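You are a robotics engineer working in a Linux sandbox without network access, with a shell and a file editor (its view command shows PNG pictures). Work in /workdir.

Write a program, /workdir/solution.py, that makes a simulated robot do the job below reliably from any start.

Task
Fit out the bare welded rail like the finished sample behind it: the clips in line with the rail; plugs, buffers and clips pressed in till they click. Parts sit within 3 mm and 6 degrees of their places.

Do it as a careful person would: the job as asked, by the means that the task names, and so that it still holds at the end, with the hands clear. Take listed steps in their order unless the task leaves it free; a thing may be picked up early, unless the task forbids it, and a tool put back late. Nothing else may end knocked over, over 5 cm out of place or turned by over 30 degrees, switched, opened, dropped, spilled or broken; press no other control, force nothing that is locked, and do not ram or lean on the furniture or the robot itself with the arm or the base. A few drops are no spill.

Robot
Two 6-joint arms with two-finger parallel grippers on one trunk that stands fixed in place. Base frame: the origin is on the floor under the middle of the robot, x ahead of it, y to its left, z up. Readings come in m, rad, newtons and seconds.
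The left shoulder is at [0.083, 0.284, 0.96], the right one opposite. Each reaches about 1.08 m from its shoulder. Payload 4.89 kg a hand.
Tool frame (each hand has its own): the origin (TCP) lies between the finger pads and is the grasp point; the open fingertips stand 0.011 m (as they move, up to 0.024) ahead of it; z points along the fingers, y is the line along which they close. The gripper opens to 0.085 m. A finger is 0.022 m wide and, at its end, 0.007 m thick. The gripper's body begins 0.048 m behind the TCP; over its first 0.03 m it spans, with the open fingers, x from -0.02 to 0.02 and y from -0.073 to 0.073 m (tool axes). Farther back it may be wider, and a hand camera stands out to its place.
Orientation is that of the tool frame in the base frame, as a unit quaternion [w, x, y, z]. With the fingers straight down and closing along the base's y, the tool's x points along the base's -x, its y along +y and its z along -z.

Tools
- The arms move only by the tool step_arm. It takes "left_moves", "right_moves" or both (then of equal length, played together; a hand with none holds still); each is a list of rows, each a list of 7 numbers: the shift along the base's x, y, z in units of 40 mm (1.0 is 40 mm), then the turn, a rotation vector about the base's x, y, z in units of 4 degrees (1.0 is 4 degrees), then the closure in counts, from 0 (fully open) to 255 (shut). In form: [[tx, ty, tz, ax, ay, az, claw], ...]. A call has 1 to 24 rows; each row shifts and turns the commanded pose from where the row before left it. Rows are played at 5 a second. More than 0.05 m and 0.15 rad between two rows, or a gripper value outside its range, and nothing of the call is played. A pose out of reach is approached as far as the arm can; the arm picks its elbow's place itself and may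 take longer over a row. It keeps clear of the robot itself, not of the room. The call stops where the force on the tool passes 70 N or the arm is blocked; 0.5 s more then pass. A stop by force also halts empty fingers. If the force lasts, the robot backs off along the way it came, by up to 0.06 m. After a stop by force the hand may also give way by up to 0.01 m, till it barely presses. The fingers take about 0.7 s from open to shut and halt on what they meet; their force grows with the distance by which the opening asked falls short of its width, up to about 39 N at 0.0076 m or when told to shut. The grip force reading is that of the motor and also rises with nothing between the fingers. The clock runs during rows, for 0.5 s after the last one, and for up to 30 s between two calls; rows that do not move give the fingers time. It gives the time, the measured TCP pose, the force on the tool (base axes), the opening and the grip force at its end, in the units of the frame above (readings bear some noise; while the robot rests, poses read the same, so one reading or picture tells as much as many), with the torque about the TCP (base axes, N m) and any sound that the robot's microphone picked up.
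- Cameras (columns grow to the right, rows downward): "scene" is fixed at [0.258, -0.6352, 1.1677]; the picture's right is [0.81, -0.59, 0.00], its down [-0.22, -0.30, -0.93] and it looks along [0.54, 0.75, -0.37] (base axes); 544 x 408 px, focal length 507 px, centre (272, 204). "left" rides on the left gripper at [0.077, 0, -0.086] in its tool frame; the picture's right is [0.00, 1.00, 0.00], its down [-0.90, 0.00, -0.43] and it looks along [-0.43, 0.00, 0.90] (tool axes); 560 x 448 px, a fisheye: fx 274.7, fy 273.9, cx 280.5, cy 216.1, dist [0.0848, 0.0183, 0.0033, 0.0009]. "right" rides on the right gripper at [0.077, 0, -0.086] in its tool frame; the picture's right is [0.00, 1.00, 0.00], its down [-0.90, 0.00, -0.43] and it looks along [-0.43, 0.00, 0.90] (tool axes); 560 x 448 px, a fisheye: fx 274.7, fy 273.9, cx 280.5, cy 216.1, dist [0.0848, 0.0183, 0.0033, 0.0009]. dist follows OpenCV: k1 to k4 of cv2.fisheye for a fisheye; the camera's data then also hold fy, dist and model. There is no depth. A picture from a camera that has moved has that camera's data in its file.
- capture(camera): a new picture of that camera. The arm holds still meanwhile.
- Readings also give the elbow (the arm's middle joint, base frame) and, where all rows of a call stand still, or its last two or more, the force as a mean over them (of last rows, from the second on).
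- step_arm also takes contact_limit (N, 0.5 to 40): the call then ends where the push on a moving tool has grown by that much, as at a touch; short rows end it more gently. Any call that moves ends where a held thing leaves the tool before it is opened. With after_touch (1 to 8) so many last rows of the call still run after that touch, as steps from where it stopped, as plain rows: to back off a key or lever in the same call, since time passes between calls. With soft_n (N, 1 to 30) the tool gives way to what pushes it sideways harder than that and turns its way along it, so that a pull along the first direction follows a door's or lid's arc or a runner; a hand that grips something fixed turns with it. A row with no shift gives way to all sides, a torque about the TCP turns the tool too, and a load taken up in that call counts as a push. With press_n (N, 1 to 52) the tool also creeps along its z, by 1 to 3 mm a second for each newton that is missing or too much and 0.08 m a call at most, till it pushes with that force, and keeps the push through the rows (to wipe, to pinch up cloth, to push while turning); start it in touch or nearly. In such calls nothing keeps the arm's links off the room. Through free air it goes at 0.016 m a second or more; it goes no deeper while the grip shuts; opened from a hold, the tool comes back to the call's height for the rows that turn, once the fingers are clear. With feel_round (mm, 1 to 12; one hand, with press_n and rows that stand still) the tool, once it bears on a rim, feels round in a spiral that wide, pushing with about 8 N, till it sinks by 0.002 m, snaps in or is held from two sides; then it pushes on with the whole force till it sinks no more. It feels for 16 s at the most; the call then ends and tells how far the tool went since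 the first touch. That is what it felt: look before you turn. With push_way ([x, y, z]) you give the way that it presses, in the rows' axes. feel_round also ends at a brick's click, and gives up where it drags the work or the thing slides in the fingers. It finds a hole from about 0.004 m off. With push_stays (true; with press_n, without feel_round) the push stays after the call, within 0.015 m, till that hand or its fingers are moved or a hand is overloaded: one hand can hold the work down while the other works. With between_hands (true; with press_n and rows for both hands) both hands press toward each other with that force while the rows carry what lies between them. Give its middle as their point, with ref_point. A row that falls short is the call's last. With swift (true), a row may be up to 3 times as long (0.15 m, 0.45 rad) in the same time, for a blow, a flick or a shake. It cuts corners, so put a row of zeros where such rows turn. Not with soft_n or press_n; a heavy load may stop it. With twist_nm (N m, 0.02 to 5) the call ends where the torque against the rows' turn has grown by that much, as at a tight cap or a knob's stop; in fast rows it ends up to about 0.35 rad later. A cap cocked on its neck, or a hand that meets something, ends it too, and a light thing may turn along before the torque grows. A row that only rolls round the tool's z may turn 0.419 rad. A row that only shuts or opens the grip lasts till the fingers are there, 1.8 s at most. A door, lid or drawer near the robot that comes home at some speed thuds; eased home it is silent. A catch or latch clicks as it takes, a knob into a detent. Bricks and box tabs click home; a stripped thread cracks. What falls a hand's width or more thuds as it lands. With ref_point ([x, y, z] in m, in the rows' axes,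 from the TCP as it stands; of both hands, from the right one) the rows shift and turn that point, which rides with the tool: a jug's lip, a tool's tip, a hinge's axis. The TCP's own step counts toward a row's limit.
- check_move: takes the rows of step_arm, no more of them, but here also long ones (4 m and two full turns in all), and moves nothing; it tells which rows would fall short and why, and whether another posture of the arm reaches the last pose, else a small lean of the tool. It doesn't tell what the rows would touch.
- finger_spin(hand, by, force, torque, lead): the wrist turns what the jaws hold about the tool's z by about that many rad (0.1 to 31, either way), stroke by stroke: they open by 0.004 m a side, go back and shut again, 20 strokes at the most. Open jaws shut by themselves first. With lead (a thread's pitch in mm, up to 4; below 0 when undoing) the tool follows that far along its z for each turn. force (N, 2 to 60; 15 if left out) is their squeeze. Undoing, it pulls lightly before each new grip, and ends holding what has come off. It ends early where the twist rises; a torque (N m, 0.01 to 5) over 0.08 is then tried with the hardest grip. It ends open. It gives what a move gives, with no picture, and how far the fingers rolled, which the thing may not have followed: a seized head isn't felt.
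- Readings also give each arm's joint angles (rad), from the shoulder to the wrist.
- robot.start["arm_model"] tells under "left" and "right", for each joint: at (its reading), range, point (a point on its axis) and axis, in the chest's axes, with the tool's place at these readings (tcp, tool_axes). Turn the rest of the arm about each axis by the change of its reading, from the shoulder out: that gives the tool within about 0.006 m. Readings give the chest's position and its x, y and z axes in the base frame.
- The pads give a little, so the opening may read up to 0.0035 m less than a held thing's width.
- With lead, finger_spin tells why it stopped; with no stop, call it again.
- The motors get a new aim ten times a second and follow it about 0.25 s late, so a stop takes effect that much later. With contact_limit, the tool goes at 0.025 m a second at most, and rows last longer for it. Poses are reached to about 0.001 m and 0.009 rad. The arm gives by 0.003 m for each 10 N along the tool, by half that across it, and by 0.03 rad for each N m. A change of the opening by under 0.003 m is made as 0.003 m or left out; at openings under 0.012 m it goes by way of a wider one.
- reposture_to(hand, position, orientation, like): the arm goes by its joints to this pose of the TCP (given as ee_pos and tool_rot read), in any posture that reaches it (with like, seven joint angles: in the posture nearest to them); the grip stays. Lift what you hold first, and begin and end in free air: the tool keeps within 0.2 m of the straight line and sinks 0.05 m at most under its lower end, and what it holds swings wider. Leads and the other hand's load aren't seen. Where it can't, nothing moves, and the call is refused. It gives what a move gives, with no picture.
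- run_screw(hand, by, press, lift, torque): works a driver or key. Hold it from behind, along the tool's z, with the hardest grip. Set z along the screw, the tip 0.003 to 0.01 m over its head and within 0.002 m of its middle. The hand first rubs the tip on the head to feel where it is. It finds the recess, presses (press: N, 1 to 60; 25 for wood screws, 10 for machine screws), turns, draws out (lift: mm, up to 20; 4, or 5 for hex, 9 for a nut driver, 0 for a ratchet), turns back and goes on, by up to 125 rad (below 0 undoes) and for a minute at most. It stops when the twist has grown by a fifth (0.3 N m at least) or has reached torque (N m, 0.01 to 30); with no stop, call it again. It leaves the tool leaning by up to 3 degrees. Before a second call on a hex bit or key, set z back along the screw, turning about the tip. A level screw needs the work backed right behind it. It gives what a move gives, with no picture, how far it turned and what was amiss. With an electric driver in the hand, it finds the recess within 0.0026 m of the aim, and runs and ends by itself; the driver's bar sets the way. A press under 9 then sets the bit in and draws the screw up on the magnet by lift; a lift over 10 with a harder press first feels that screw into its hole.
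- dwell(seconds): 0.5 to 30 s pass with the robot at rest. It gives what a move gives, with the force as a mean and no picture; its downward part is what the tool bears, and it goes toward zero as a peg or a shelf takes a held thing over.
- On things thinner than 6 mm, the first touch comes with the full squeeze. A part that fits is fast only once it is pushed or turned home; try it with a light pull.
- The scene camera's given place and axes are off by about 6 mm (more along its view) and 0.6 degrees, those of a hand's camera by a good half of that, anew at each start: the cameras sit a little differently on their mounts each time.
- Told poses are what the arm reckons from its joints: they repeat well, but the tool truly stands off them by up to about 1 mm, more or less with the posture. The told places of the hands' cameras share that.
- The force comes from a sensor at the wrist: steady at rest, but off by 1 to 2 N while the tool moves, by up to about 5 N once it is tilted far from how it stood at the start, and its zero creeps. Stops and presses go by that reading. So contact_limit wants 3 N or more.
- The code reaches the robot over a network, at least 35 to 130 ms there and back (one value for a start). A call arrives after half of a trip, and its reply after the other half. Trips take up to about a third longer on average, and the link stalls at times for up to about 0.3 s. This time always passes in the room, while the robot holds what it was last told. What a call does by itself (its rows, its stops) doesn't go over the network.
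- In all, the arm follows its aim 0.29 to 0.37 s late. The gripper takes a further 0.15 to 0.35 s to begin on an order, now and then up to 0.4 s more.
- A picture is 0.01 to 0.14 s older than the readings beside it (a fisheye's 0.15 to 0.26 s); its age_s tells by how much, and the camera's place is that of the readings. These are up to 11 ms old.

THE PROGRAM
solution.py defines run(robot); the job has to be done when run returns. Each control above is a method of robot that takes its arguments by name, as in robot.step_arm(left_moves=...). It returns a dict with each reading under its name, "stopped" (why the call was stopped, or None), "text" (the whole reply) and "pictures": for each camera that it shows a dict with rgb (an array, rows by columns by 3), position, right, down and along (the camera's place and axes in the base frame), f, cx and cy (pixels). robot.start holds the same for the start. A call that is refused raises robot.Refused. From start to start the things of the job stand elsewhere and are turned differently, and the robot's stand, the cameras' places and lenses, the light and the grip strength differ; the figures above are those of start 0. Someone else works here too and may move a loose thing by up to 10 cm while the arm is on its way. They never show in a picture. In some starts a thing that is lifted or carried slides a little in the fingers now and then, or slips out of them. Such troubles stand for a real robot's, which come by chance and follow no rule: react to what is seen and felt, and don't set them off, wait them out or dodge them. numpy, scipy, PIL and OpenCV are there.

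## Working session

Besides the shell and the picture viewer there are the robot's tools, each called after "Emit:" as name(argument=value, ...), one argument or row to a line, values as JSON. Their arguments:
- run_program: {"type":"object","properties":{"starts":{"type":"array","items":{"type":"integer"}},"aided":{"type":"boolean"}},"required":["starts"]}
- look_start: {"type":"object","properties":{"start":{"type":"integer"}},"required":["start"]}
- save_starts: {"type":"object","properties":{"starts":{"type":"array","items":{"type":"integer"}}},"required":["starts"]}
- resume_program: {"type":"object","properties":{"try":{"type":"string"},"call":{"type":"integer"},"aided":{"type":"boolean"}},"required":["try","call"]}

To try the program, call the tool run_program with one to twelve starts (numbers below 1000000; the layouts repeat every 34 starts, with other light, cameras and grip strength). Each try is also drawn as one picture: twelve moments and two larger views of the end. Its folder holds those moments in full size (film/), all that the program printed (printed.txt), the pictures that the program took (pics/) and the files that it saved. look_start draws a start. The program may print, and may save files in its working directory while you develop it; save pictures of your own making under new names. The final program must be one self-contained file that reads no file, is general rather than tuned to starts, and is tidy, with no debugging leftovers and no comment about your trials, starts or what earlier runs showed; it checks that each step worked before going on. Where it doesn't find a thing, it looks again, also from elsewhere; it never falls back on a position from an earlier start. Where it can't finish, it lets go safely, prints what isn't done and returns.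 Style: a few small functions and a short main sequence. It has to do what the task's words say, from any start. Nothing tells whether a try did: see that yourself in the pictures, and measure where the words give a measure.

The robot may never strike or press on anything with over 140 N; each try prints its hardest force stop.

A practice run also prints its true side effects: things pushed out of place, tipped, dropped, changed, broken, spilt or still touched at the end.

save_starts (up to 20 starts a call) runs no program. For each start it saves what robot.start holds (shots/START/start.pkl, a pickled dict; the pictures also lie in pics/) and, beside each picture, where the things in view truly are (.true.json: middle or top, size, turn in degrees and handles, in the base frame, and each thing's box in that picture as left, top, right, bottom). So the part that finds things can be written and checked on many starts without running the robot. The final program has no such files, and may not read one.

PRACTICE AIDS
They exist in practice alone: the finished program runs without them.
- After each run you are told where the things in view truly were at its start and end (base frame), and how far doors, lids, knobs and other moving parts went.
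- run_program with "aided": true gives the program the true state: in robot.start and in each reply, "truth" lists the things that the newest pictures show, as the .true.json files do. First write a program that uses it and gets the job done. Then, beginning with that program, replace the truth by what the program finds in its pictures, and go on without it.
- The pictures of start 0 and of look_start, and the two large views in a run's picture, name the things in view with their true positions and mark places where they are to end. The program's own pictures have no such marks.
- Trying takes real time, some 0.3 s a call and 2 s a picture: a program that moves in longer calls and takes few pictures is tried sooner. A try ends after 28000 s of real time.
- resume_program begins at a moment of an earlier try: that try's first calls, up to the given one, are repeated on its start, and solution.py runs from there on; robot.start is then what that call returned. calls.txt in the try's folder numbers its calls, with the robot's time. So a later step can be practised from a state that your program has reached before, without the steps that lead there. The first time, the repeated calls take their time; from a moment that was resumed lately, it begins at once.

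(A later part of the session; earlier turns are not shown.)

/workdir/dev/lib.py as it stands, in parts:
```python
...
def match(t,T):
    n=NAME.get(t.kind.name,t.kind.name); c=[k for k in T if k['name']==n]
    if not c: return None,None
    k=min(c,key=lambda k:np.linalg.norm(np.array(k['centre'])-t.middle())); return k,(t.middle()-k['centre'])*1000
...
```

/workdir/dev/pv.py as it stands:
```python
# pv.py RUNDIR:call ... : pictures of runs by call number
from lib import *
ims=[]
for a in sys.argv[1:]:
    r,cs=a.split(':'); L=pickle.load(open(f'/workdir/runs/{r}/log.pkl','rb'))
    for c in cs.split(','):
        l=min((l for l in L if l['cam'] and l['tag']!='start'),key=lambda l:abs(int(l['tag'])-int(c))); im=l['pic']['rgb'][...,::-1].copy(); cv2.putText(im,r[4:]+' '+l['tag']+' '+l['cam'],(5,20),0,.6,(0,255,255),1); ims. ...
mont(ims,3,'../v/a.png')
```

```bash
cd /workdir; for s in 99; do cut -c1-170 runs/017_start$s/trace.txt | grep -v "holes of the rail" | awk '/peck/{n++; if(n>2)next} !/peck/{n=0} {print}' | head -70; done
```

```text
[14 33s] sighted [0, 1, 2, 3, 4, 5] [823.1   5.6 779.5] 177.5 err [-0.9 -0.4 -0.5] y177 t0
[14 33s] surveyed stand rail bush block clip block bush bush buffer buffer plug plug clip clip | plugNone plugNone clip0 bush1 buffer2 clip3 buffer4 bush5
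[16 41s] hover plug [ 692.7 -311.3  751.2] tilt 0 x -4 err [-0.3 -0.3  0.2] y-5 t0
[16 41s] move right cost 0.0 pick az -4 lean -0 -> [170.   0.  60.] [653.2  12.9] az -2 lean -0 short 0.0
[22 52s] gripped w 40.0 off [ 0.  -0.  -0.1] f [ 0.3 -0.4  0.4]
DROP plug hover
Trouble: test drop plug
[35 85s] hover plug [865.3 -88.4 751.2] tilt 0 x 9 err [ 0.3 -0.4  0.2] y-171 t0
[35 85s] move right cost 0.1 pick az 9 lean 12 -> [170.   0.  60.] [653.2  12.9] az -2 lean 12 short 0.0
[39 93s] gripped w 40.0 off [-0.1 -0.2  0.3] f [ 0.5 -0.7  0.1]
DROP plug near
Trouble: the right arm did not arrive: test drop
[55 131s] hover plug [866.  -89.2 751.2] tilt 0 x 9 err [-0.  -0.2  0.2] y-171 t0
[55 131s] move right cost 0.1 pick az 9 lean 12 -> [170.   0.  60.] [653.2  12.9] az -2 lean 12 short 0.0
[61 140s] gripped w 40.0 off [-0.2  0.2 -0.1] f [ 0.7 -0.5  0.4]
[64 145s] sighted [0, 1] [821.2   6.6 780. ] 177.7 err [-2.8  0.6 -0. ] y177 t0 HELD err [-0.5  0.2  0. ] y178 t0
[70 153s] peck [0. 0.] depth 4.8 off [1.4 0.4] f [-3.3 -5.3 46.3] tq [-5. -9. -1.]
[70 153s] pressed [0. 0. 0.] click True
[76 170s] hover clip [827.4 167.4 749. ] tilt 90 x -21 err [ 0.4 -0.6  0. ] y-21 t90
[76 170s] move left cost 1.1 pick az -111 lean -45 -> [22.  0.  0.] [799.2   7.5] az -92 lean 45 short 3.6
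[81 182s] gripped w 22.0 off [ 0.2 -0.3 -0.2] f [ 0.5 -0.8 -0.6]
DROP clip near
Trouble: the left arm did not arrive: test drop
[97 228s] hover clip [810.8 102.3 749. ] tilt 90 x 115 err [-0.2  0.3  0. ] y115 t90
[97 228s] move left cost 2.2 pick az 25 lean -0 -> None [800. 240.] az 60 lean 0 short 0.0
[103 239s] gripped w 22.0 off [-0.6  0.3 -0.7] f [ 0.3 -0.8  0.2]
[111 251s] hover clip [802.9 245.3 749. ] tilt 90 x 150 err [-0.1  0.3  0. ] y150 t90
[111 251s] move left cost 1.1 pick az 60 lean -37 -> [22.  0.  0.] [799.2   7.5] az -92 lean 53 short 3.6
[115 260s] gripped w 22.0 off [ 0.   0.1 -0.1] f [-0.4 -0.5  1.1]
[119 268s] sighted [0, 1, 2, 4, 5] [824.2   5.3 779.7] 177.4 err [ 0.2 -0.7 -0.3] y177 t0 HELD err [0.  0.2 0.7] y-2 t0
Trouble: the left arm did not arrive: None
[133 295s] hover clip [803.  245.9 749. ] tilt 90 x 149 err [-0.  -0.1  0. ] y149 t90
[133 295s] move left cost 1.1 pick az 59 lean -37 -> [22.  0.  0.] [802.2   6.3] az -93 lean 53 short 3.6
[139 305s] gripped w 22.0 off [ 0.5 -0.7  0.3] f [-0.5 -0.1  0.6]
[143 314s] sighted [0, 1, 2, 4, 5] [824.3   5.2 779.5] 177.4 err [ 0.3 -0.8 -0.5] y177 t0 HELD err [-0.2  0.2  0.4] y-2 t0
Trouble: the left arm did not arrive: None
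[157 345s] hover clip [802.  245.9 749. ] tilt 90 x 149 err [-1.  -0.1  0. ] y149 t90
[157 345s] move left cost 1.1 pick az 59 lean -37 -> [22.  0.  0.] [802.4   6.2] az -93 lean 53 short 3.6
[160 352s] gripped w 22.0 off [-0.2  0.2  0.2] f [-0.3 -0.1  1.2]
DROP clip hover
Trouble: test drop clip
[172 378s] hover clip [793.9 131.8 749. ] tilt 90 x -15 err [-0.1 -0.2  0. ] y-15 t90
[172 378s] move left cost 1.1 pick az -105 lean -37 -> [22.  0.  0.] [802.4   6.2] az -93 lean 53 short 3.6
[178 388s] gripped w 22.0 off [-0.2  0.5 -0.2] f [ 0.6 -1.4 -0.2]
DROP clip path
Trouble: the left arm did not arrive: test drop
[189 421s] hover clip [843.7 103.1 749. ] tilt 90 x -1 err [-0.3  2.1  0. ] y-1 t90
[189 421s] move right cost 1.3 pick az -91 lean -45 -> [22.  0.  0.] [802.4   6.2] az 87 lean 45 short 3.6
[195 432s] gripped w 22.0 off [-0.4  0.2 -0.2] f [-0.5 -0.3  0.6]
[199 442s] sighted [0, 1, 2, 4, 5] [824.6   5.2 779.7] 177.7 err [ 0.6 -0.8 -0.3] y177 t0 HELD err [ 0.4  0.5 -1.4] y178 t1
Trouble: the right arm did not arrive: None
[215 490s] hover clip [843.3 102.6 749. ] tilt 90 x -0 err [0.3 1.6 0. ] y0 t90
[215 490s] move right cost 1.4 pick az -90 lean -45 -> [22.  0.  0.] [802.6   6. ] az 88 lean 45 short 3.6
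[221 501s] gripped w 22.0 off [0.1 0.5 0.5] f [-0.5 -0.4  0.2]
[225 511s] sighted [0, 1, 2, 4, 5] [824.7   5.2 779.9] 177.8 err [ 0.7 -0.8 -0.1] y177 t0 HELD err [ 0.4 -0.2 -2.1] y178 t0
Trouble: the right arm did not arrive: None
[242 558s] hover clip [843.7  99.1 749. ] tilt 90 x 0 err [0.7 0.1 0. ] y0 t90
[242 558s] move right cost 1.5 pick az -270 lean 37 -> [22.  0.  0.] [802.7   6.1] az -92 lean -53 short 3.6
[248 569s] gripped w 0.0 off [-0.1 -1.1  0.3] f [-0.1 -0.6  0.1]
Trouble: missed the clip
[257 591s] hover clip [859.  167.1 749. ] tilt 90 x -7 err [0.  0.1 0. ] y-7 t90
[257 591s] move left cost 1.8 pick az -97 lean -37 -> [22.  0.  0.] [802.7   6.1] az -92 lean 53 short 3.6
[263 602s] gripped w 22.0 off [-0.2  1.4 -0.6] f [ 0.2 -0.7 -0.6]
[266 607s] sighted [0, 1, 2, 4, 5] [824.3   5.3 779.6] 177.3 err [ 0.3 -0.7 -0.4] y177 t0 HELD err [0.3 0.1 0.2] y-3 t1
Trouble: the left arm did not arrive: None
[279 631s] hover clip [859.3 165.8 749. ] tilt 90 x -7 err [ 0.3 -0.2  0. ] y-6 t90
[279 631s] move left cost 1.8 pick az -97 lean -37 -> [22.  0.  0.] [802.3   6.3] az -93 lean 53 short 3.6
[285 641s] gripped w 22.0 off [0.2 0.7 0.5] f [ 0.6 -0.9 -0.7]
[288 647s] sighted [0, 1, 2, 4, 5] [824.    5.5 779.6] 177.3 err [-0.  -0.5 -0.4] y177 t0 HELD err [ 0.2  1.2 -0. ] y-2 t1
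Trouble: the left arm did not arrive: None
```

```bash
cd /workdir; for s in 70; do cut -c1-170 runs/017_start$s/trace.txt | awk '/peck/{n++; if(n>2)next} !/peck/{n=0} {print}' | head -48; done
```

```text
[15 42s] sighted [0, 1, 2, 3, 4, 5] [869.4  36.9 779.8] -95.2 err [-0.6  1.9 -0.2] y-95 t0
[15 42s] surveyed stand rail bush block clip block bush bush buffer buffer plug plug clip clip | plugNone plugNone clip0 bush1 buffer2 clip3 buffer4 bush5
[17 48s] hover plug [ 657.6 -194.3  751.2] tilt 0 x 78 err [0.6 0.7 0.2] y-13 t0
[17 48s] move left cost 0.1 pick az -12 lean 12 -> [-170.    0.   30.] [885.  206.2] az -5 lean 12 short 0.0
[23 58s] gripped w 40.0 off [-0.2 -0.8  0.7] f [-0.4  0.6  0.4]
DROP plug path
Trouble: the left arm did not arrive: test drop
[33 86s] hover plug [766.6  26.6 751.2] tilt 0 x 99 err [-0.4  0.6  0.2] y-81 t0
[33 86s] move right cost 0.1 pick az 9 lean 12 -> [170.   0.  60.] [ 853.9 -132.4] az -5 lean 12 short 0.0
[36 95s] gripped w 40.0 off [ 0.2 -0.2  0.1] f [-1.1  0.2  0.4]
[39 99s] sighted [2, 3, 4, 5] [868.7  36.1 780.2] -95.3 err [-1.3  1.1  0.2] y-95 t0 HELD err [-0.2  0.4  0.3] y-95 t0
[45 107s] peck [0. 0.] depth -0.0 off [-0.   0.9] f [ 0.6 -0.2  0.3] tq [4. 6. 2.]
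[51 113s] peck [-1.4  0. ] depth 0.1 off [ 0.1 -0.1] f [-0.3 -0.5  0.4] tq [  9. -10.   3.]
[63 127s] pressed [-1.6 -0.4 34.5] click True
[71 142s] hover clip [767.  256.4 763. ] tilt 0 x 87 err [-0.   1.4  0. ] y-93 t0
[71 142s] move left cost 0.1 pick az -3 lean 12 -> [-110.   -0.   -0.] [878.8 145.6] az -5 lean 12 short 0.0
[77 155s] gripped w 22.0 off [0.1 0.6 0.1] f [-0.1 -0.4  0.2]
[80 158s] sighted [0, 2, 3, 4, 5] [869.8  36.3 779.7] -95.3 err [-0.2  1.3 -0.3] y-95 t0 HELD err [-0.2  0.7  0.1] y-96 t0
[86 166s] peck [0. 0.] depth -9.6 off [ 0.4 -0.8] f [-1.5  0.3  4.5] tq [-10.   2.  -2.]
[92 172s] peck [-1.4  0. ] depth -9.3 off [ 1.9 -0.3] f [-1.4  0.4  3.2] tq [-9. -6. -1.]
[107 188s] STOP/HEARD stopped in row 2 (left hand): the force on the tool passed its limit at 70 N (the readings are from after the stop); the commanded pose is now the m
[110 191s] peck [-0.7  1.2] depth -9.3 off [-0.1  0. ] f [-1.8  1.   4.9] tq [-12.   2.  -1.]
[116 198s] peck [ 0.7 -1.2] depth -9.8 off [2.4 0.3] f [-1.6  0.7  4.4] tq [-12.  -7.   0.]
[124 206s] STOP/HEARD stopped in row 2 (left hand): the force on the tool passed its limit at 70 N (the readings are from after the stop); the commanded pose is now the m
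[128 211s] peck [-2.8  0. ] depth -9.5 off [1.5 0.9] f [-1.2  1.2  4.5] tq [-12.   9.  -2.]
[134 217s] peck [2.8 0. ] depth -6.3 off [6.3 4.2] f [-0.2 -0.9 -0.8] tq [-11.  -7.   0.]
Trouble: the clip does not go into its hole
[194 293s] hover clip [766.6 256.  763. ] tilt 0 x 87 err [-1.4  1.   0. ] y-93 t0
[194 293s] move left cost 0.2 pick az -3 lean 24 -> [22.  0.  0.] [867.8  14.3] az -5 lean 24 short 0.0
[200 304s] gripped w 22.0 off [-0.2  0.5  0.1] f [ 0.2  0.1 -0.1]
[203 308s] sighted [0, 2, 3, 4, 5] [864.3  26.1 780.1] -94.6 err [-0.7  1.1  0.1] y-95 t0 HELD err [-1.   0.7  0.3] y-95 t1
[209 315s] peck [0. 0.] depth 7.8 off [-0.5  0.3] f [-1.4 -0.7  0.7] tq [-9.  4.  2.]
[213 320s] pressed [-3.   0.7 20. ] click True
[219 327s] hover clip [763.9 206.5 763. ] tilt 0 x 87 err [-1.1  0.5  0. ] y-93 t0
[219 327s] move left cost 0.4 pick az -3 lean 37 -> [-110.   -0.   -0.] [873.1 135.8] az -5 lean 37 short 0.0
[225 339s] gripped w 22.0 off [ 0.6  0.6 -0.3] f [ 0.4  0.  -0.2]
[228 342s] sighted [0, 2, 4] [865.1  26.  780. ] -94.5 err [ 0.1  1.  -0. ] y-95 t0 HELD err [-1.   0.4 -0.5] y-95 t1
[234 350s] peck [0. 0.] depth 7.2 off [-0.1 -0.4] f [-0.2  0.4 -0.2] tq [ -9. -11.   2.]
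[237 353s] pressed [ 0.9  1.7 14.3] click True
[243 365s] hover buffer [708.   40.2 751. ] tilt 90 x -62 err [0.  0.2 0. ] y-152 t90
[243 365s] move left cost 1.1 pick az 28 lean 37 -> [-22.  -0.  -0.] [866.8  48. ] az 85 lean -53 short 5.0
[249 375s] gripped w 20.9 off [-0.4  0.2  1. ] f [ 0.8 -0.2 -1.2]
DROP buffer near
Trouble: the left arm did not arrive: test drop
[264 412s] touch right az 25 lean 24 height 2.1
[268 416s] pressed [-3.2 -1.5 20. ] click True
[273 429s] hover buffer [ 768.5 -115.2  751. ] tilt 90 x 25 err [-0.5  0.8  0. ] y-65 t90
[273 429s] move right cost 3.3 pick az -65 lean 12 -> None [ 760. -200.] az -60 lean 12 short 0.0
```

```bash
cd /workdir; cat > dev/tr.sh <<'E'
#!/bin/bash
# tr.sh RUN from to
awk -v a=$2 -v b=$3 '{ if (match($0,/^\[[0-9]+/)) c=substr($0,2,RLENGTH-1)+0; if (c>=a && c<=b) print }' /workdir/runs/$1/trace.txt | grep -v "gripped\|surveyed" | sed 's/ tq .*//; s/; the commanded.*//; s/  */ /g' | cut -c1-150 | awk '/peck/{n++; if(n>3)next} !/peck/{n=0} {print}'
E
chmod +x dev/tr.sh; echo 70; dev/tr.sh 017_start70 340 392;  echo 68; dev/tr.sh 017_start68 50 160; echo 78; dev/tr.sh 017_start78 40 165
```

```text
70
[345 553s] sighted [] [863.4 25.1 780. ] -94.7 err [-1.6 0.1 -0. ] y-95 t0 HELD err [-0.7 -0.1 -0.3] y174 t1
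Trouble: the right arm did not arrive: None
[358 576s] hover bush [ 697.4 -355.3 763. ] tilt 0 x -3 err [-0.6 0.7 0. ] y127 t0
[358 576s] move right cost 0.6 pick az -18 lean 37 -> [-66. -0. -0.] [868.8 90.8] az 70 lean 37 short 0.0
[367 591s] sighted [] [863.4 25.1 780. ] -94.7 err [-1.6 0.1 -0. ] y-95 t0 HELD err [-0.5 -0.7 0.3] y-145 t1
Trouble: the right arm did not arrive: None
[380 614s] hover bush [ 696.6 -354.8 763. ] tilt 0 x -3 err [-0.4 0.2 0. ] y124 t0
[380 614s] move right cost 0.6 pick az -3 lean 37 -> [-66. -0. -0.] [868.8 90.8] az 70 lean 37 short 0.0
[389 629s] sighted [] [863.4 25.1 780. ] -94.7 err [-1.6 0.1 -0. ] y-95 t0 HELD err [-0.4 -0.1 0.3] y-163 t1
Trouble: the right arm did not arrive: None
68
DROP plug path
Trouble: the right arm did not arrive: test drop
[65 136s] hover plug [1002.3 -173.3 751.2] tilt 0 x 75 err [-0.7 -1.3 0.2] y-15 t0
[65 136s] move right cost 1.8 pick az -15 lean 24 -> [-170. 0. 30.] [961.9 -76.6] az 11 lean 24 short 0.0
DROP plug path
Trouble: the right arm did not arrive: test drop
[82 174s] hover clip [785. 284.1 763. ] tilt 0 x 114 err [-1. -0.9 0. ] y-66 t0
[82 174s] move left cost 0.2 pick az 24 lean 24 -> [22. 0. 0.] [925. 111.8] az 11 lean 24 short 0.0
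[91 194s] sighted [1, 2, 3, 4, 5] [929.6 90.5 779.4] 101.2 err [ 0.6 -0.5 -0.6] y101 t0 HELD err [-1. 0. 0.1] y-79 t1
[97 202s] peck [0. 0.] depth 6.7 off [-0.3 0.2] f [-0.9 -1.5 -1. ]
[102 208s] pressed [-1.2 0.8 28.4] click True
[111 226s] hover clip [805.9 237.3 763. ] tilt 0 x 115 err [-0.1 -1.7 0. ] y-66 t0
[111 226s] move right cost 1.9 pick az 25 lean 37 -> [-110. -0. -0.] [950.9 -17.4] az 11 lean 37 short 0.0
[117 239s] sighted [1, 2, 4] [931.2 89.7 778. ] 101.2 err [ 1.2 -1.3 -2. ] y101 t0 HELD err [-0.9 -0.7 0. ] y-79 t0
Trouble: the right arm did not arrive: None
[134 279s] hover clip [806.3 236.4 763. ] tilt 0 x 116 err [-0.7 -2.6 0. ] y-65 t0
[134 279s] move right cost 0.9 pick az 26 lean 37 -> [-110. -0. -0.] [952.6 -18.2] az 11 lean 37 short 0.0
DROP clip path
Trouble: the right arm did not arrive: test drop
Trouble: the clip is no longer where it was
Trouble: the clip is no longer where it was
Trouble: the clip is no longer where it was
Trouble: the clip is no longer where it was
Trouble: the clip is no longer where it was
Trouble: the clip is no longer where it was
Trouble: the clip is no longer where it was
Trouble: the clip is no longer where it was
Trouble: the clip is no longer where it was
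78
[44 83s] hover plug [ 683.9 -250. 751.2] tilt 0 x 30 err [-0.1 0. 0.2] y-60 t0
[44 83s] move left cost 0.2 pick az -60 lean 24 -> [170. 0. 60.] [902.9 53.3] az -12 lean 24 short 0.0
DROP plug near
Trouble: the left arm did not arrive: test drop
[61 127s] hover clip [713.4 9. 749. ] tilt 90 x 95 err [-0.6 -0. 0. ] y95 t90
[64 145s] hover clip [713.3 8.2 749. ] tilt 90 x 95 err [-0.7 -0.8 0. ] y95 t90
[64 145s] move left cost 2.2 pick az 5 lean -12 -> None [760. 400.] az 90 lean -12 short 0.0
[78 178s] hover clip [759.5 404.1 749. ] tilt 90 x 179 err [-0.5 -1.9 0. ] y-180 t90
[78 178s] move left cost 1.0 pick az 89 lean -45 -> [22. 0. 0.] [870.9 -91.2] az -12 lean 45 short 3.6
[88 198s] sighted [0, 1, 2, 3, 4, 5] [ 866.2 -113.8 778.9] 76.9 err [-0.8 0.2 -1.1] y77 t0 HELD err [-1.3 -0.8 -2. ] y78 t1
[94 206s] peck [0. 0.] depth 6.2 off [-0.1 0.3] f [ 0.1 0.6 -0.1]
[101 224s] touch right az -13 lean 12 height 0.7
[104 227s] pressed [-2.1 -0.3 16.4] click True
[109 241s] hover clip [800.9 134. 749. ] tilt 90 x 21 err [-1.1 0. 0. ] y21 t90
[109 241s] move left cost 3.3 pick az -69 lean -0 -> None [680. 320.] az -90 lean -0 short 0.0
[124 273s] hover clip [679.4 315.4 749. ] tilt 90 x 1 err [-1.6 0.4 0. ] y1 t90
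[124 273s] move right cost 2.1 pick az -89 lean -53 -> [-110. -0. -0.] [ 841.4 -220.9] az -13 lean 37 short 3.2
DROP clip hover
[133 298s] STOP/HEARD None thud
Trouble: test drop clip
[141 319s] hover clip [ 959.6 -215.7 751. ] tilt 90 x 99 err [-2.4 0.3 2. ] y-173 t90
[141 319s] move right cost 7.2 pick az 9 lean 12 -> None [800. 40.] az 60 lean 12 short 0.0
[156 349s] hover clip [798.2 43.6 749. ] tilt 90 x -122 err [ 1.2 -0.4 0. ] y-121 t90
[156 349s] move right cost 2.1 pick az -212 lean -53 -> [-110. -0. -0.] [ 841.4 -220.9] az -13 lean 37 short 3.2
DROP clip path
Trouble: the right arm did not arrive: test drop
```

```bash
cd /workdir/dev; python3 pv.py 017_start68:79,117,150 017_start70:30,80,345 017_start78:58,88 017_start99:32,64,119 017_start95:155
```

```text
(no output)
```

View /workdir/v/a.png

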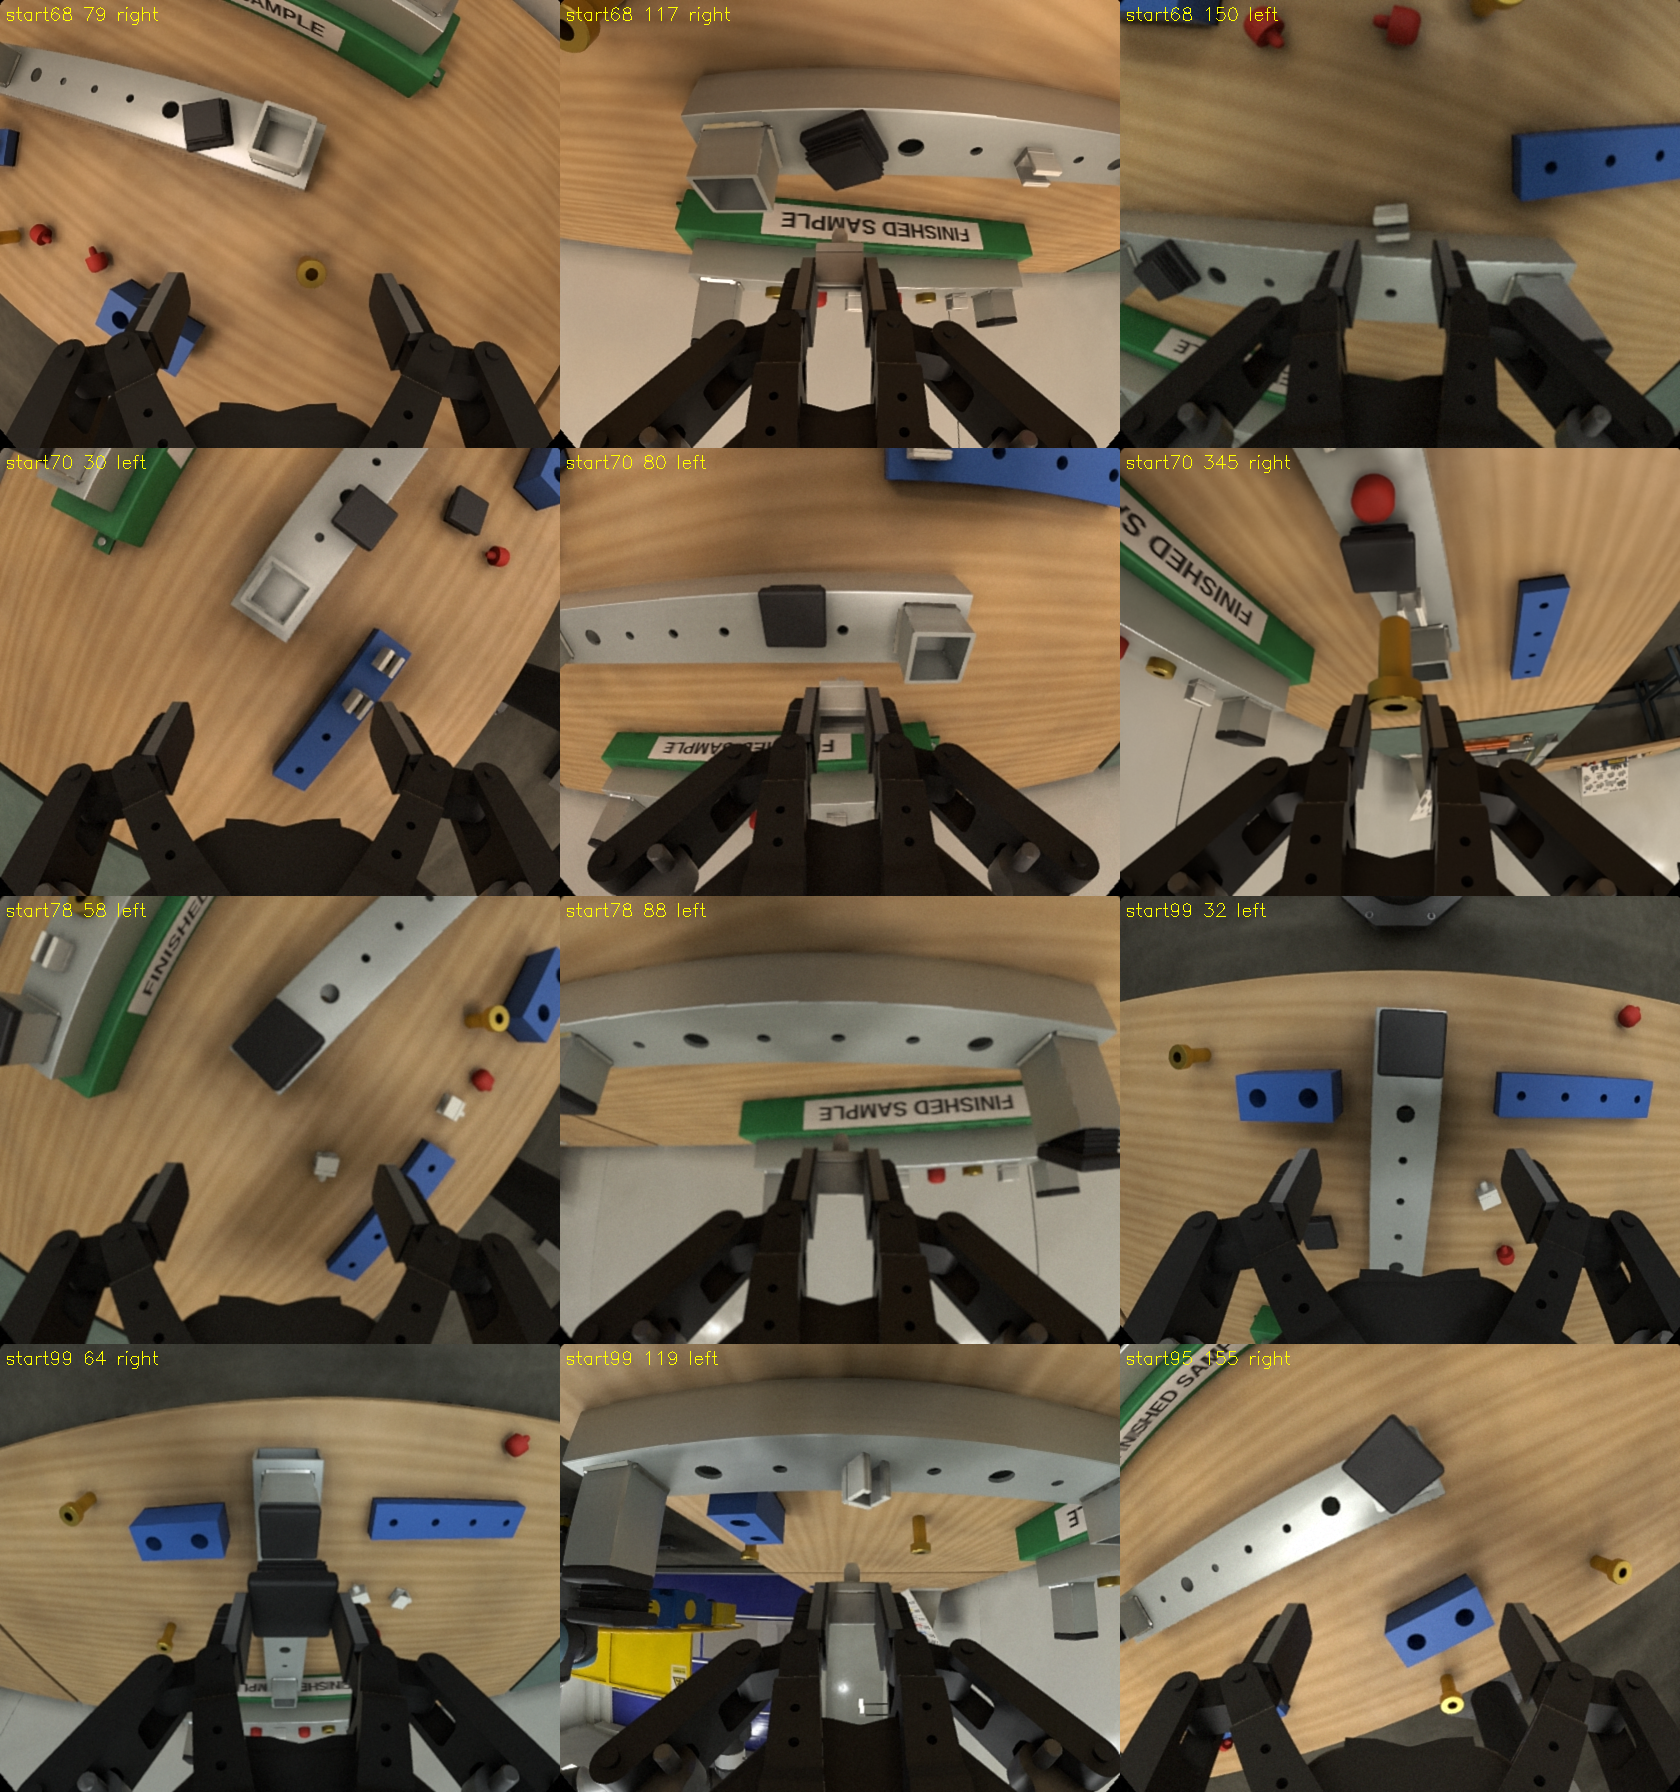

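```bash
cd /workdir; echo 93; dev/tr.sh 017_start93 95 200 | grep -v sighted; echo 78; dev/tr.sh 017_start78 285 345;  echo 74; dev/tr.sh 017_start74 160 180;  dev/tr.sh 017_start74 295 312; dev/tr.sh 017_start74 355 372; echo 82;  dev/tr.sh 017_start82 125 198;  dev/tr.sh 017_start82 320 345; dev/tr.sh 017_start82 380 470; echo 90; dev/tr.sh 017_start90 150 200
```

```text
93
[99 213s] hover clip [675.1 132.2 763. ] tilt 0 x 91 err [0.1 0.2 0. ] y-89 t0
[99 213s] move right cost 0.0 pick az 1 lean -0 -> [22. 0. 0.] [820.6 -76.5] az 1 lean -0 short 0.0
DROP clip path
Trouble: the right arm did not arrive: test drop
[113 256s] hover clip [634.8 18.1 749. ] tilt 90 x 19 err [0.8 1.1 0. ] y19 t90
[117 274s] hover clip [633.3 17.6 749. ] tilt 90 x 18 err [-0.7 0.6 0. ] y19 t90
[120 286s] hover clip [631.4 19.3 749. ] tilt 90 x 19 err [-2.6 2.3 0. ] y19 t90
[120 286s] move right cost 1.0 pick az -71 lean -45 -> [22. 0. 0.] [820.6 -76.5] az 1 lean 45 short 3.6
DROP clip path
Trouble: the right arm did not arrive: test drop
[135 331s] hover clip [655.9 -30.8 751. ] tilt 90 x 173 err [-1.1 0.2 0. ] y160 t90
[135 331s] move right cost 9.6 pick az -45 lean -0 -> None [ 720. -280.] az -45 lean -0 short 0.0
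[151 372s] hover clip [676.1 -51.1 749. ] tilt 90 x -109 err [1.1 0.9 0. ] y-109 t90
[151 372s] move right cost 1.2 pick az -199 lean -45 -> [22. 0. 0.] [820.6 -76.5] az 1 lean 45 short 3.6
[167 401s] peck [0. 0.] depth 6.3 off [0.3 0.1] f [ 2.6 -0.1 1.6]
[175 413s] touch right az 1 lean 12 height 0.3
[177 416s] pressed [-0.5 0.2 9.8] click True
[181 422s] hover clip [ 714.4 -279.6 751. ] tilt 90 x 173 err [-0.6 1.4 0. ] y160 t90
[181 422s] move right cost 2.5 pick az -7 lean 37 -> [-110. -0. -0.] [818.5 55.5] az -89 lean -53 short 3.0
[196 448s] peck [0. 0.] depth 6.5 off [0.4 0.1] f [ 0.3 -0.7 2.3]
78
DROP buffer path
[290 691s] STOP/HEARD None thud
Trouble: the right arm did not arrive: test drop
[298 723s] hover buffer [714.2 -59.8 751. ] tilt 90 x 29 err [-1.8 0.2 0. ] y29 t90
[298 723s] move left cost 9.9 pick az -45 lean 24 -> None [760. 360.] az -45 lean 24 short 0.0
[312 762s] hover buffer [762.9 356.8 751. ] tilt 90 x 31 err [-0.1 -0.2 0. ] y31 t90
[312 762s] move left cost 2.1 pick az -59 lean -37 -> [66. 0. 0.] [880.4 -48.5] az -28 lean 53 short 5.0
DROP buffer hover
Trouble: test drop buffer
[336 820s] hover buffer [880.7 -47.1 792.6] tilt 120 x -177 err [-0.3 0.9 -0.4] y50 t0
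Trouble: the left arm did not arrive: None
Trouble: the buffer is no longer where it was
74
[169 344s] hover clip [735.9 67.8 749. ] tilt 90 x 179 err [-0.1 -0.2 0. ] y-1 t90
[172 363s] hover clip [735.3 70.5 749. ] tilt 90 x 178 err [-0.7 2.5 0. ] y-1 t90
[175 381s] hover clip [735.7 67.9 749. ] tilt 90 x 178 err [-0.3 -0.1 0. ] y-1 t90
[178 400s] hover clip [734.9 70.7 749. ] tilt 90 x 179 err [-1.1 2.7 0. ] y-1 t90
Trouble: the clip looks different each time
[296 681s] touch right az -5 lean 12 height 0.1
[299 684s] pressed [-4.4 -2.2 17.6] click True
[304 699s] hover buffer [652.4 256.4 753.2] tilt 180 x 4 err [-0.6 0.4 0.2] y-45 t180
[306 706s] hover buffer [652.6 254.8 753.6] tilt 120 x 169 err [-0.4 -1.2 0.6] y-45 t180
[308 711s] hover buffer [653.1 256.8 753.2] tilt 180 x -0 err [0.1 0.8 0.2] y-45 t180
[310 717s] hover buffer [652.7 254.6 753.6] tilt 120 x 164 err [-0.3 -1.4 0.6] y-45 t180
Trouble: the buffer looks different each time
[355 806s] pressed [-2.8 0.9 16.8] click True
[360 817s] hover buffer [653.6 255.3 753.2] tilt 180 x -5 err [ 0.6 -0.7 0.2] y-45 t180
[362 822s] hover buffer [653.6 257.8 753.6] tilt 120 x 10 err [0.6 1.8 0.6] y-45 t180
[367 838s] hover buffer [653.1 257. 753.2] tilt 180 x 0 err [0.1 1. 0.2] y-45 t180
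[371 852s] hover buffer [654. 257.8 753.6] tilt 120 x 0 err [1. 1.8 0.6] y-45 t180
Trouble: the buffer looks different each time
82
DROP clip path
Trouble: the right arm did not arrive: test drop
[135 279s] hover buffer [785.6 283. 751. ] tilt 90 x 101 err [-0.4 0. 0. ] y11 t90
[135 279s] move left cost 2.2 pick az 11 lean -0 -> None [800. 280.] az 60 lean -0 short 0.0
[146 317s] hover buffer [796.8 285.5 751. ] tilt 90 x 150 err [-0.2 -0.5 0. ] y150 t90
[146 317s] move left cost 1.1 pick az 60 lean -37 -> [-22. -0. -0.] [940.7 -1.1] az -20 lean 53 short 5.0
[154 330s] STOP/HEARD stopped in row 4 (left hand): the held thing left the tool
Trouble: the left arm did not arrive: stopped in row 4 (left hand): the held thing left the tool
[160 353s] hover buffer [795.9 318.9 753.6] tilt 120 x 2 err [0.9 2.9 0.6] y44 t180
[162 360s] hover buffer [795.5 316.3 753.2] tilt 180 x 2 err [0.5 0.3 0.2] y44 t180
[164 366s] hover buffer [796. 315.4 753.2] tilt 180 x -5 err [ 1. -0.6 0.2] y44 t180
[164 366s] move left cost 3.2 pick az -260 lean -53 -> None [680. -40.] az -60 lean 37 short 4.5
[181 421s] hover buffer [690.8 -59. 753.2] tilt 180 x 2 err [-1.2 2. 0.2] y-120 t180
[184 432s] hover buffer [693.3 -58.6 753.6] tilt 120 x -25 err [1.3 2.4 0.6] y-120 t180
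[187 445s] hover buffer [691.7 -61.4 753.2] tilt 180 x -6 err [-0.3 -0.4 0.2] y-120 t180
[189 454s] hover buffer [691.7 -59.2 753.6] tilt 120 x 26 err [-0.3 1.8 0.6] y-120 t180
Trouble: the buffer looks different each time
Trouble: the clip is no longer where it was
DROP bush path
Trouble: the left arm did not arrive: test drop
[335 847s] hover bush [ 822.6 -290.6 763. ] tilt 0 x -1 err [-1.4 2.4 0. ] y-135 t0
[335 847s] move right cost 0.8 pick az -46 lean 45 -> [-66. -0. -0.] [942.3 42.9] az 25 lean 45 short 0.0
[344 862s] sighted [0, 1, 2] [936.6 -23.4 779.5] -94.8 err [-1.4 -0.4 -0.5] y-95 t0 HELD err [-2. -0.9 0.3] y-64 t1
[385 944s] peck [-0.7 -1.2] depth 2.1 off [ 0.1 -0.8] f [-0.3 0.7 1.7]
[391 951s] peck [-0.7 1.2] depth 2.2 off [-0.1 0.5] f [0. 0.2 1.6]
[397 958s] peck [ 0.7 -1.2] depth 2.1 off [-0.1 0.7] f [-0.2 0.6 1.1]
Trouble: the bush does not go into its hole
90
[156 386s] hover clip [683.1 37.4 749. ] tilt 90 x 49 err [-0.9 -0.6 0. ] y49 t90
[156 386s] move right cost 1.0 pick az -41 lean -37 -> [22. 0. 0.] [850. 81.6] az 7 lean 53 short 3.6
DROP clip path
[163 401s] STOP/HEARD None thud
Trouble: the right arm did not arrive: test drop
[171 433s] hover buffer [911.8 360.6 751. ] tilt 90 x -95 err [-2.2 -0.4 0. ] y175 t90
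[171 433s] move left cost 1.1 pick az -5 lean 37 -> [-22. -0. -0.] [855.1 37.9] az 82 lean -53 short 5.0
[181 452s] sighted [0, 1, 2] [853.9 59.9 780.1] 96.5 err [-0.1 -1.1 0.1] y96 t0 HELD err [-0.3 1.3 1.4] y71 t1
[184 457s] peck [0. 0.] depth 1.4 off [0.6 0.6] f [ 0.9 0.7 -0.6]
[190 463s] peck [-1.4 0. ] depth -1.8 off [-0.4 0.3] f [1.3 0. 1.1]
[196 470s] peck [1.4 0. ] depth 5.3 off [-0.3 -0.3] f [ 1.3 -0.1 -0.3]
```

```bash
cd /workdir; ls; wc -l src/*; cat src/a_geometry.py
```

```text
dev
pics
runs
shots
solution.py
src
src_v1
src_v2
start0
tr.py
v
  181 src/a_geometry.py
  161 src/b_vision.py
  246 src/c_find.py
  179 src/d_arm.py
  197 src/e_plan.py
  303 src/f_job.py
   91 src/z_debug.py
 1358 total
"""Fit out the bare rail like the sample: plugs, clips, buffers and bushes.

The hand cameras find the things by fitting their shapes to colour masks. A planner chooses hand,
grip and lean from reach and clearance, and sets a part down in between where one grip won't do.
Each part is lowered into its hole by touch and pressed until its click is heard.
"""
from contextlib import suppress
from dataclasses import dataclass, replace
from functools import lru_cache
from itertools import product

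import cv2
import numpy as np
from scipy.optimize import least_squares
from scipy.spatial.transform import Rotation

MM, DEG = 0.001, np.pi / 180
X, Y, UP = np.eye(3)
TABLE = 0.74
WORK_AREA = np.array([[0.50, -0.60], [1.40, 0.60]])


# ---------------------------------------------------------------- geometry

def unit(v):
    return v / np.linalg.norm(v, axis=-1, keepdims=True)


def ramp(value, low, high):
    return np.clip((value - low) / (high - low), 0, 1)


def heading(angle):
    return np.stack([np.cos(angle), np.sin(angle), np.zeros_like(angle, float)], -1)


def bearing(v):
    return np.arctan2(v[..., 1], v[..., 0])


def dot(a, b):
    return (a * b).sum(-1)


def frame(place=(0, 0, 0), axes=np.eye(3)):
    pose = np.eye(4)
    pose[:3, :3], pose[:3, 3] = axes, place
    return pose


def turn(rotvec):
    return frame(axes=cv2.Rodrigues(np.array(rotvec, float))[0])


def apply(pose, points):
    """Points carried by a pose, or by each of a stack of poses."""
    place = pose[:3, 3] if pose.ndim == 2 else pose[:, None, :3, 3]
    return points @ pose[..., :3, :3].swapaxes(-1, -2) + place


def lifted(pose, rise):
    return pose + np.multiply.outer(rise, frame(UP) - frame())


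def spun(pose, rotvec):
    """The pose turned where it stands, about the base's axes."""
    return frame(pose[:3, 3], (turn(rotvec) @ pose)[:3, :3])


def gap(a, b):
    """Shift and turn from one pose to another."""
    return b[:3, 3] - a[:3, 3], Rotation.from_matrix(b[:3, :3] @ a[:3, :3].T).as_rotvec()


def apart(a, b):
    return np.linalg.norm(a[:2, 3] - b[:2, 3])


def box(xs, ys, zs):
    return np.array(list(product(xs, ys, zs)), float) * MM


def lathe(*rings, sides=16):
    """Convex body of revolution through (radius, height) rings, in mm."""
    angles = np.arange(sides) * 2 * np.pi / sides
    return np.array([r * heading(a) + z * UP for r, z in rings for a in angles]) * MM


def slab(*rings):
    """Convex body of square section with blunt corners through (half width, height) rings, in mm."""
    return np.vstack([box((-a, a), (-b, b), (z,)) for r, z in rings for a, b in ((r, r - 2.5), (r - 2.5, r))])


# ---------------------------------------------------------------- the things of the job

@dataclass(eq=False)
class Kind:
    """Shape as convex solids. A part's origin is where it meets the rail, its stem points down."""
    name: str
    colour: str
    solids: list
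    rests: tuple = ((0, 0),)      # stable poses, likeliest first, as turns about x and y in degrees
    symmetry: int = 2             # equal poses in a turn about its z; 0 if round
    grip: float = 0.0             # height at which the pads take it

    def __post_init__(self):
        self.points = np.vstack(self.solids)
        self.low, self.high = self.points.min(0), self.points.max(0)
        self.middle = (self.low + self.high) / 2
        self.radius = np.linalg.norm(self.points - self.middle, axis=1).max()
        self.spins = np.array([turn(angle * DEG * UP) for angle in range(0, 360, 360 // (self.symmetry or 24))])
        self.rests = [turn(np.array([*angles, 0]) * DEG) for angles in self.rests]


STEM = lathe((2.6, -10.5), (4.1, -6.5), (4.1, 3))
PLUG = Kind('plug', 'dark', [slab((20, 0), (20, 6), (17.4, 8.5)), slab((15.2, -14), (16.6, -11), (16.6, 3))],
            ((0, 0), (73, 0), (180, 0)), 4, 6 * MM)
BUSH = Kind('bush', 'gold', [lathe((12.3, 0), (12.3, 9.5)), lathe((7.3, -36.5), (7.3, 3))],
            ((0, 0), (82, 0), (180, 0)), 0, 6.5 * MM)
BUFFER = Kind('buffer', 'red', [lathe((11, 0), (10.9, 11), (8.4, 15.3), (5, 16)), STEM],
              ((90, 0), (120, 0), (180, 0), (51, 0)), 0, 11.5 * MM)
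CLIP = Kind('clip', 'white', [box((-11, 11), (-9, 9), (0, 4)), box((-11, 11), (-9, -5), (0, 20)),
                              box((-11, 11), (5, 9), (0, 20)), STEM + 0.5 * MM * UP],
            ((90, 0), (0, 90), (180, 0), (0, 50)), 2, 13.5 * MM)
RAIL = Kind('rail', 'white', [box((-200, 200), (-30, 30), (-40, 0)), box((-190, -150), (-20, 20), (-9, 30)),
                              box((150, 190), (-20, 20), (-9, 60))], symmetry=1)
CLIP_BLOCK = Kind('clip block', 'blue', [box((-97, 97), (-22, 22), (-18, 0))])
BUSH_BLOCK = Kind('bush block', 'blue', [box((-47, 47), (-22, 22), (-42, 0))])
STAND = Kind('stand', 'green', [box((-220, 220), (-43, 43), (-48, 0))])
SAMPLE = box((-215, 215), (-35, 35), (0, 115))
DECK = box((-148, 148), (-26, 26), (-1, 0))
PARTS, BLOCKS = (PLUG, CLIP, BUFFER, BUSH), (CLIP_BLOCK, BUSH_BLOCK)
HOLES = np.array([-110, -66, -22, 22, 66, 110]) * MM
BORES = np.array([7.5, 15.2, 7.5, 7.5, 7.5, 15.2]) * MM
MOUTHS = (np.array([-170, 0, 30]) * MM, np.array([170, 0, 60]) * MM)


@dataclass(eq=False)
class Thing:
    kind: Kind
    pose: np.ndarray
    seen_from: float = np.inf

    def solids(self):
        extra = [SAMPLE] if self.kind is STAND else []
        return [apply(self.pose, solid) for solid in self.kind.solids + extra]

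    def middle(self):
        return apply(self.pose, self.kind.middle)


@dataclass(eq=False)
class Seat:
    """A place on the rail, the kind of part it takes, and how far that part has got."""
    kind: Kind
    place: np.ndarray
    hole: int = None
    filled: bool = False
    done: bool = False
    tries: int = 0


def resting(kind, pose, ground):
    """The pose shifted up or down till the thing lies on the ground."""
    return lifted(pose, ground - apply(pose, kind.points)[:, 2].min())


def fingertip(opening):
    """How far the fingertips stand ahead of the TCP: they swing forward as they shut."""
    return np.sqrt(0.0575 ** 2 - (opening / 2 - 0.0057) ** 2) - 0.033


def fingers(opening):
    """Pad and linkage of each finger in the tool frame, as convex clouds of points."""
    pad = [(11, 0, 0), (11, 8, 0), (11, 0, -9), (11, 9, -9), (11, 0, -18), (11, 14, -18),
           (11, 0, -28), (11, 15, -28), (11, 0, -38), (11, 16, -38)]
    link = [(20, 0, -39), (20, 16, -39), (15, 33, -45), (21, 5, -52)]
    root = np.array([0, opening / 2, fingertip(opening)])
    pad, link = (np.vstack([box((-x, 0, x), (y,), (z,)) for x, y, z in rows]) + root for rows in (pad, link))
    link = np.vstack([link, box((-17, 0, 17), (52,), (-46,)), box((-21, 0, 21), (10, 35, 68), (-62, -82))])
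    return [solid * [1, side, 1] for solid in (pad, link) for side in (-1, 1)]
```

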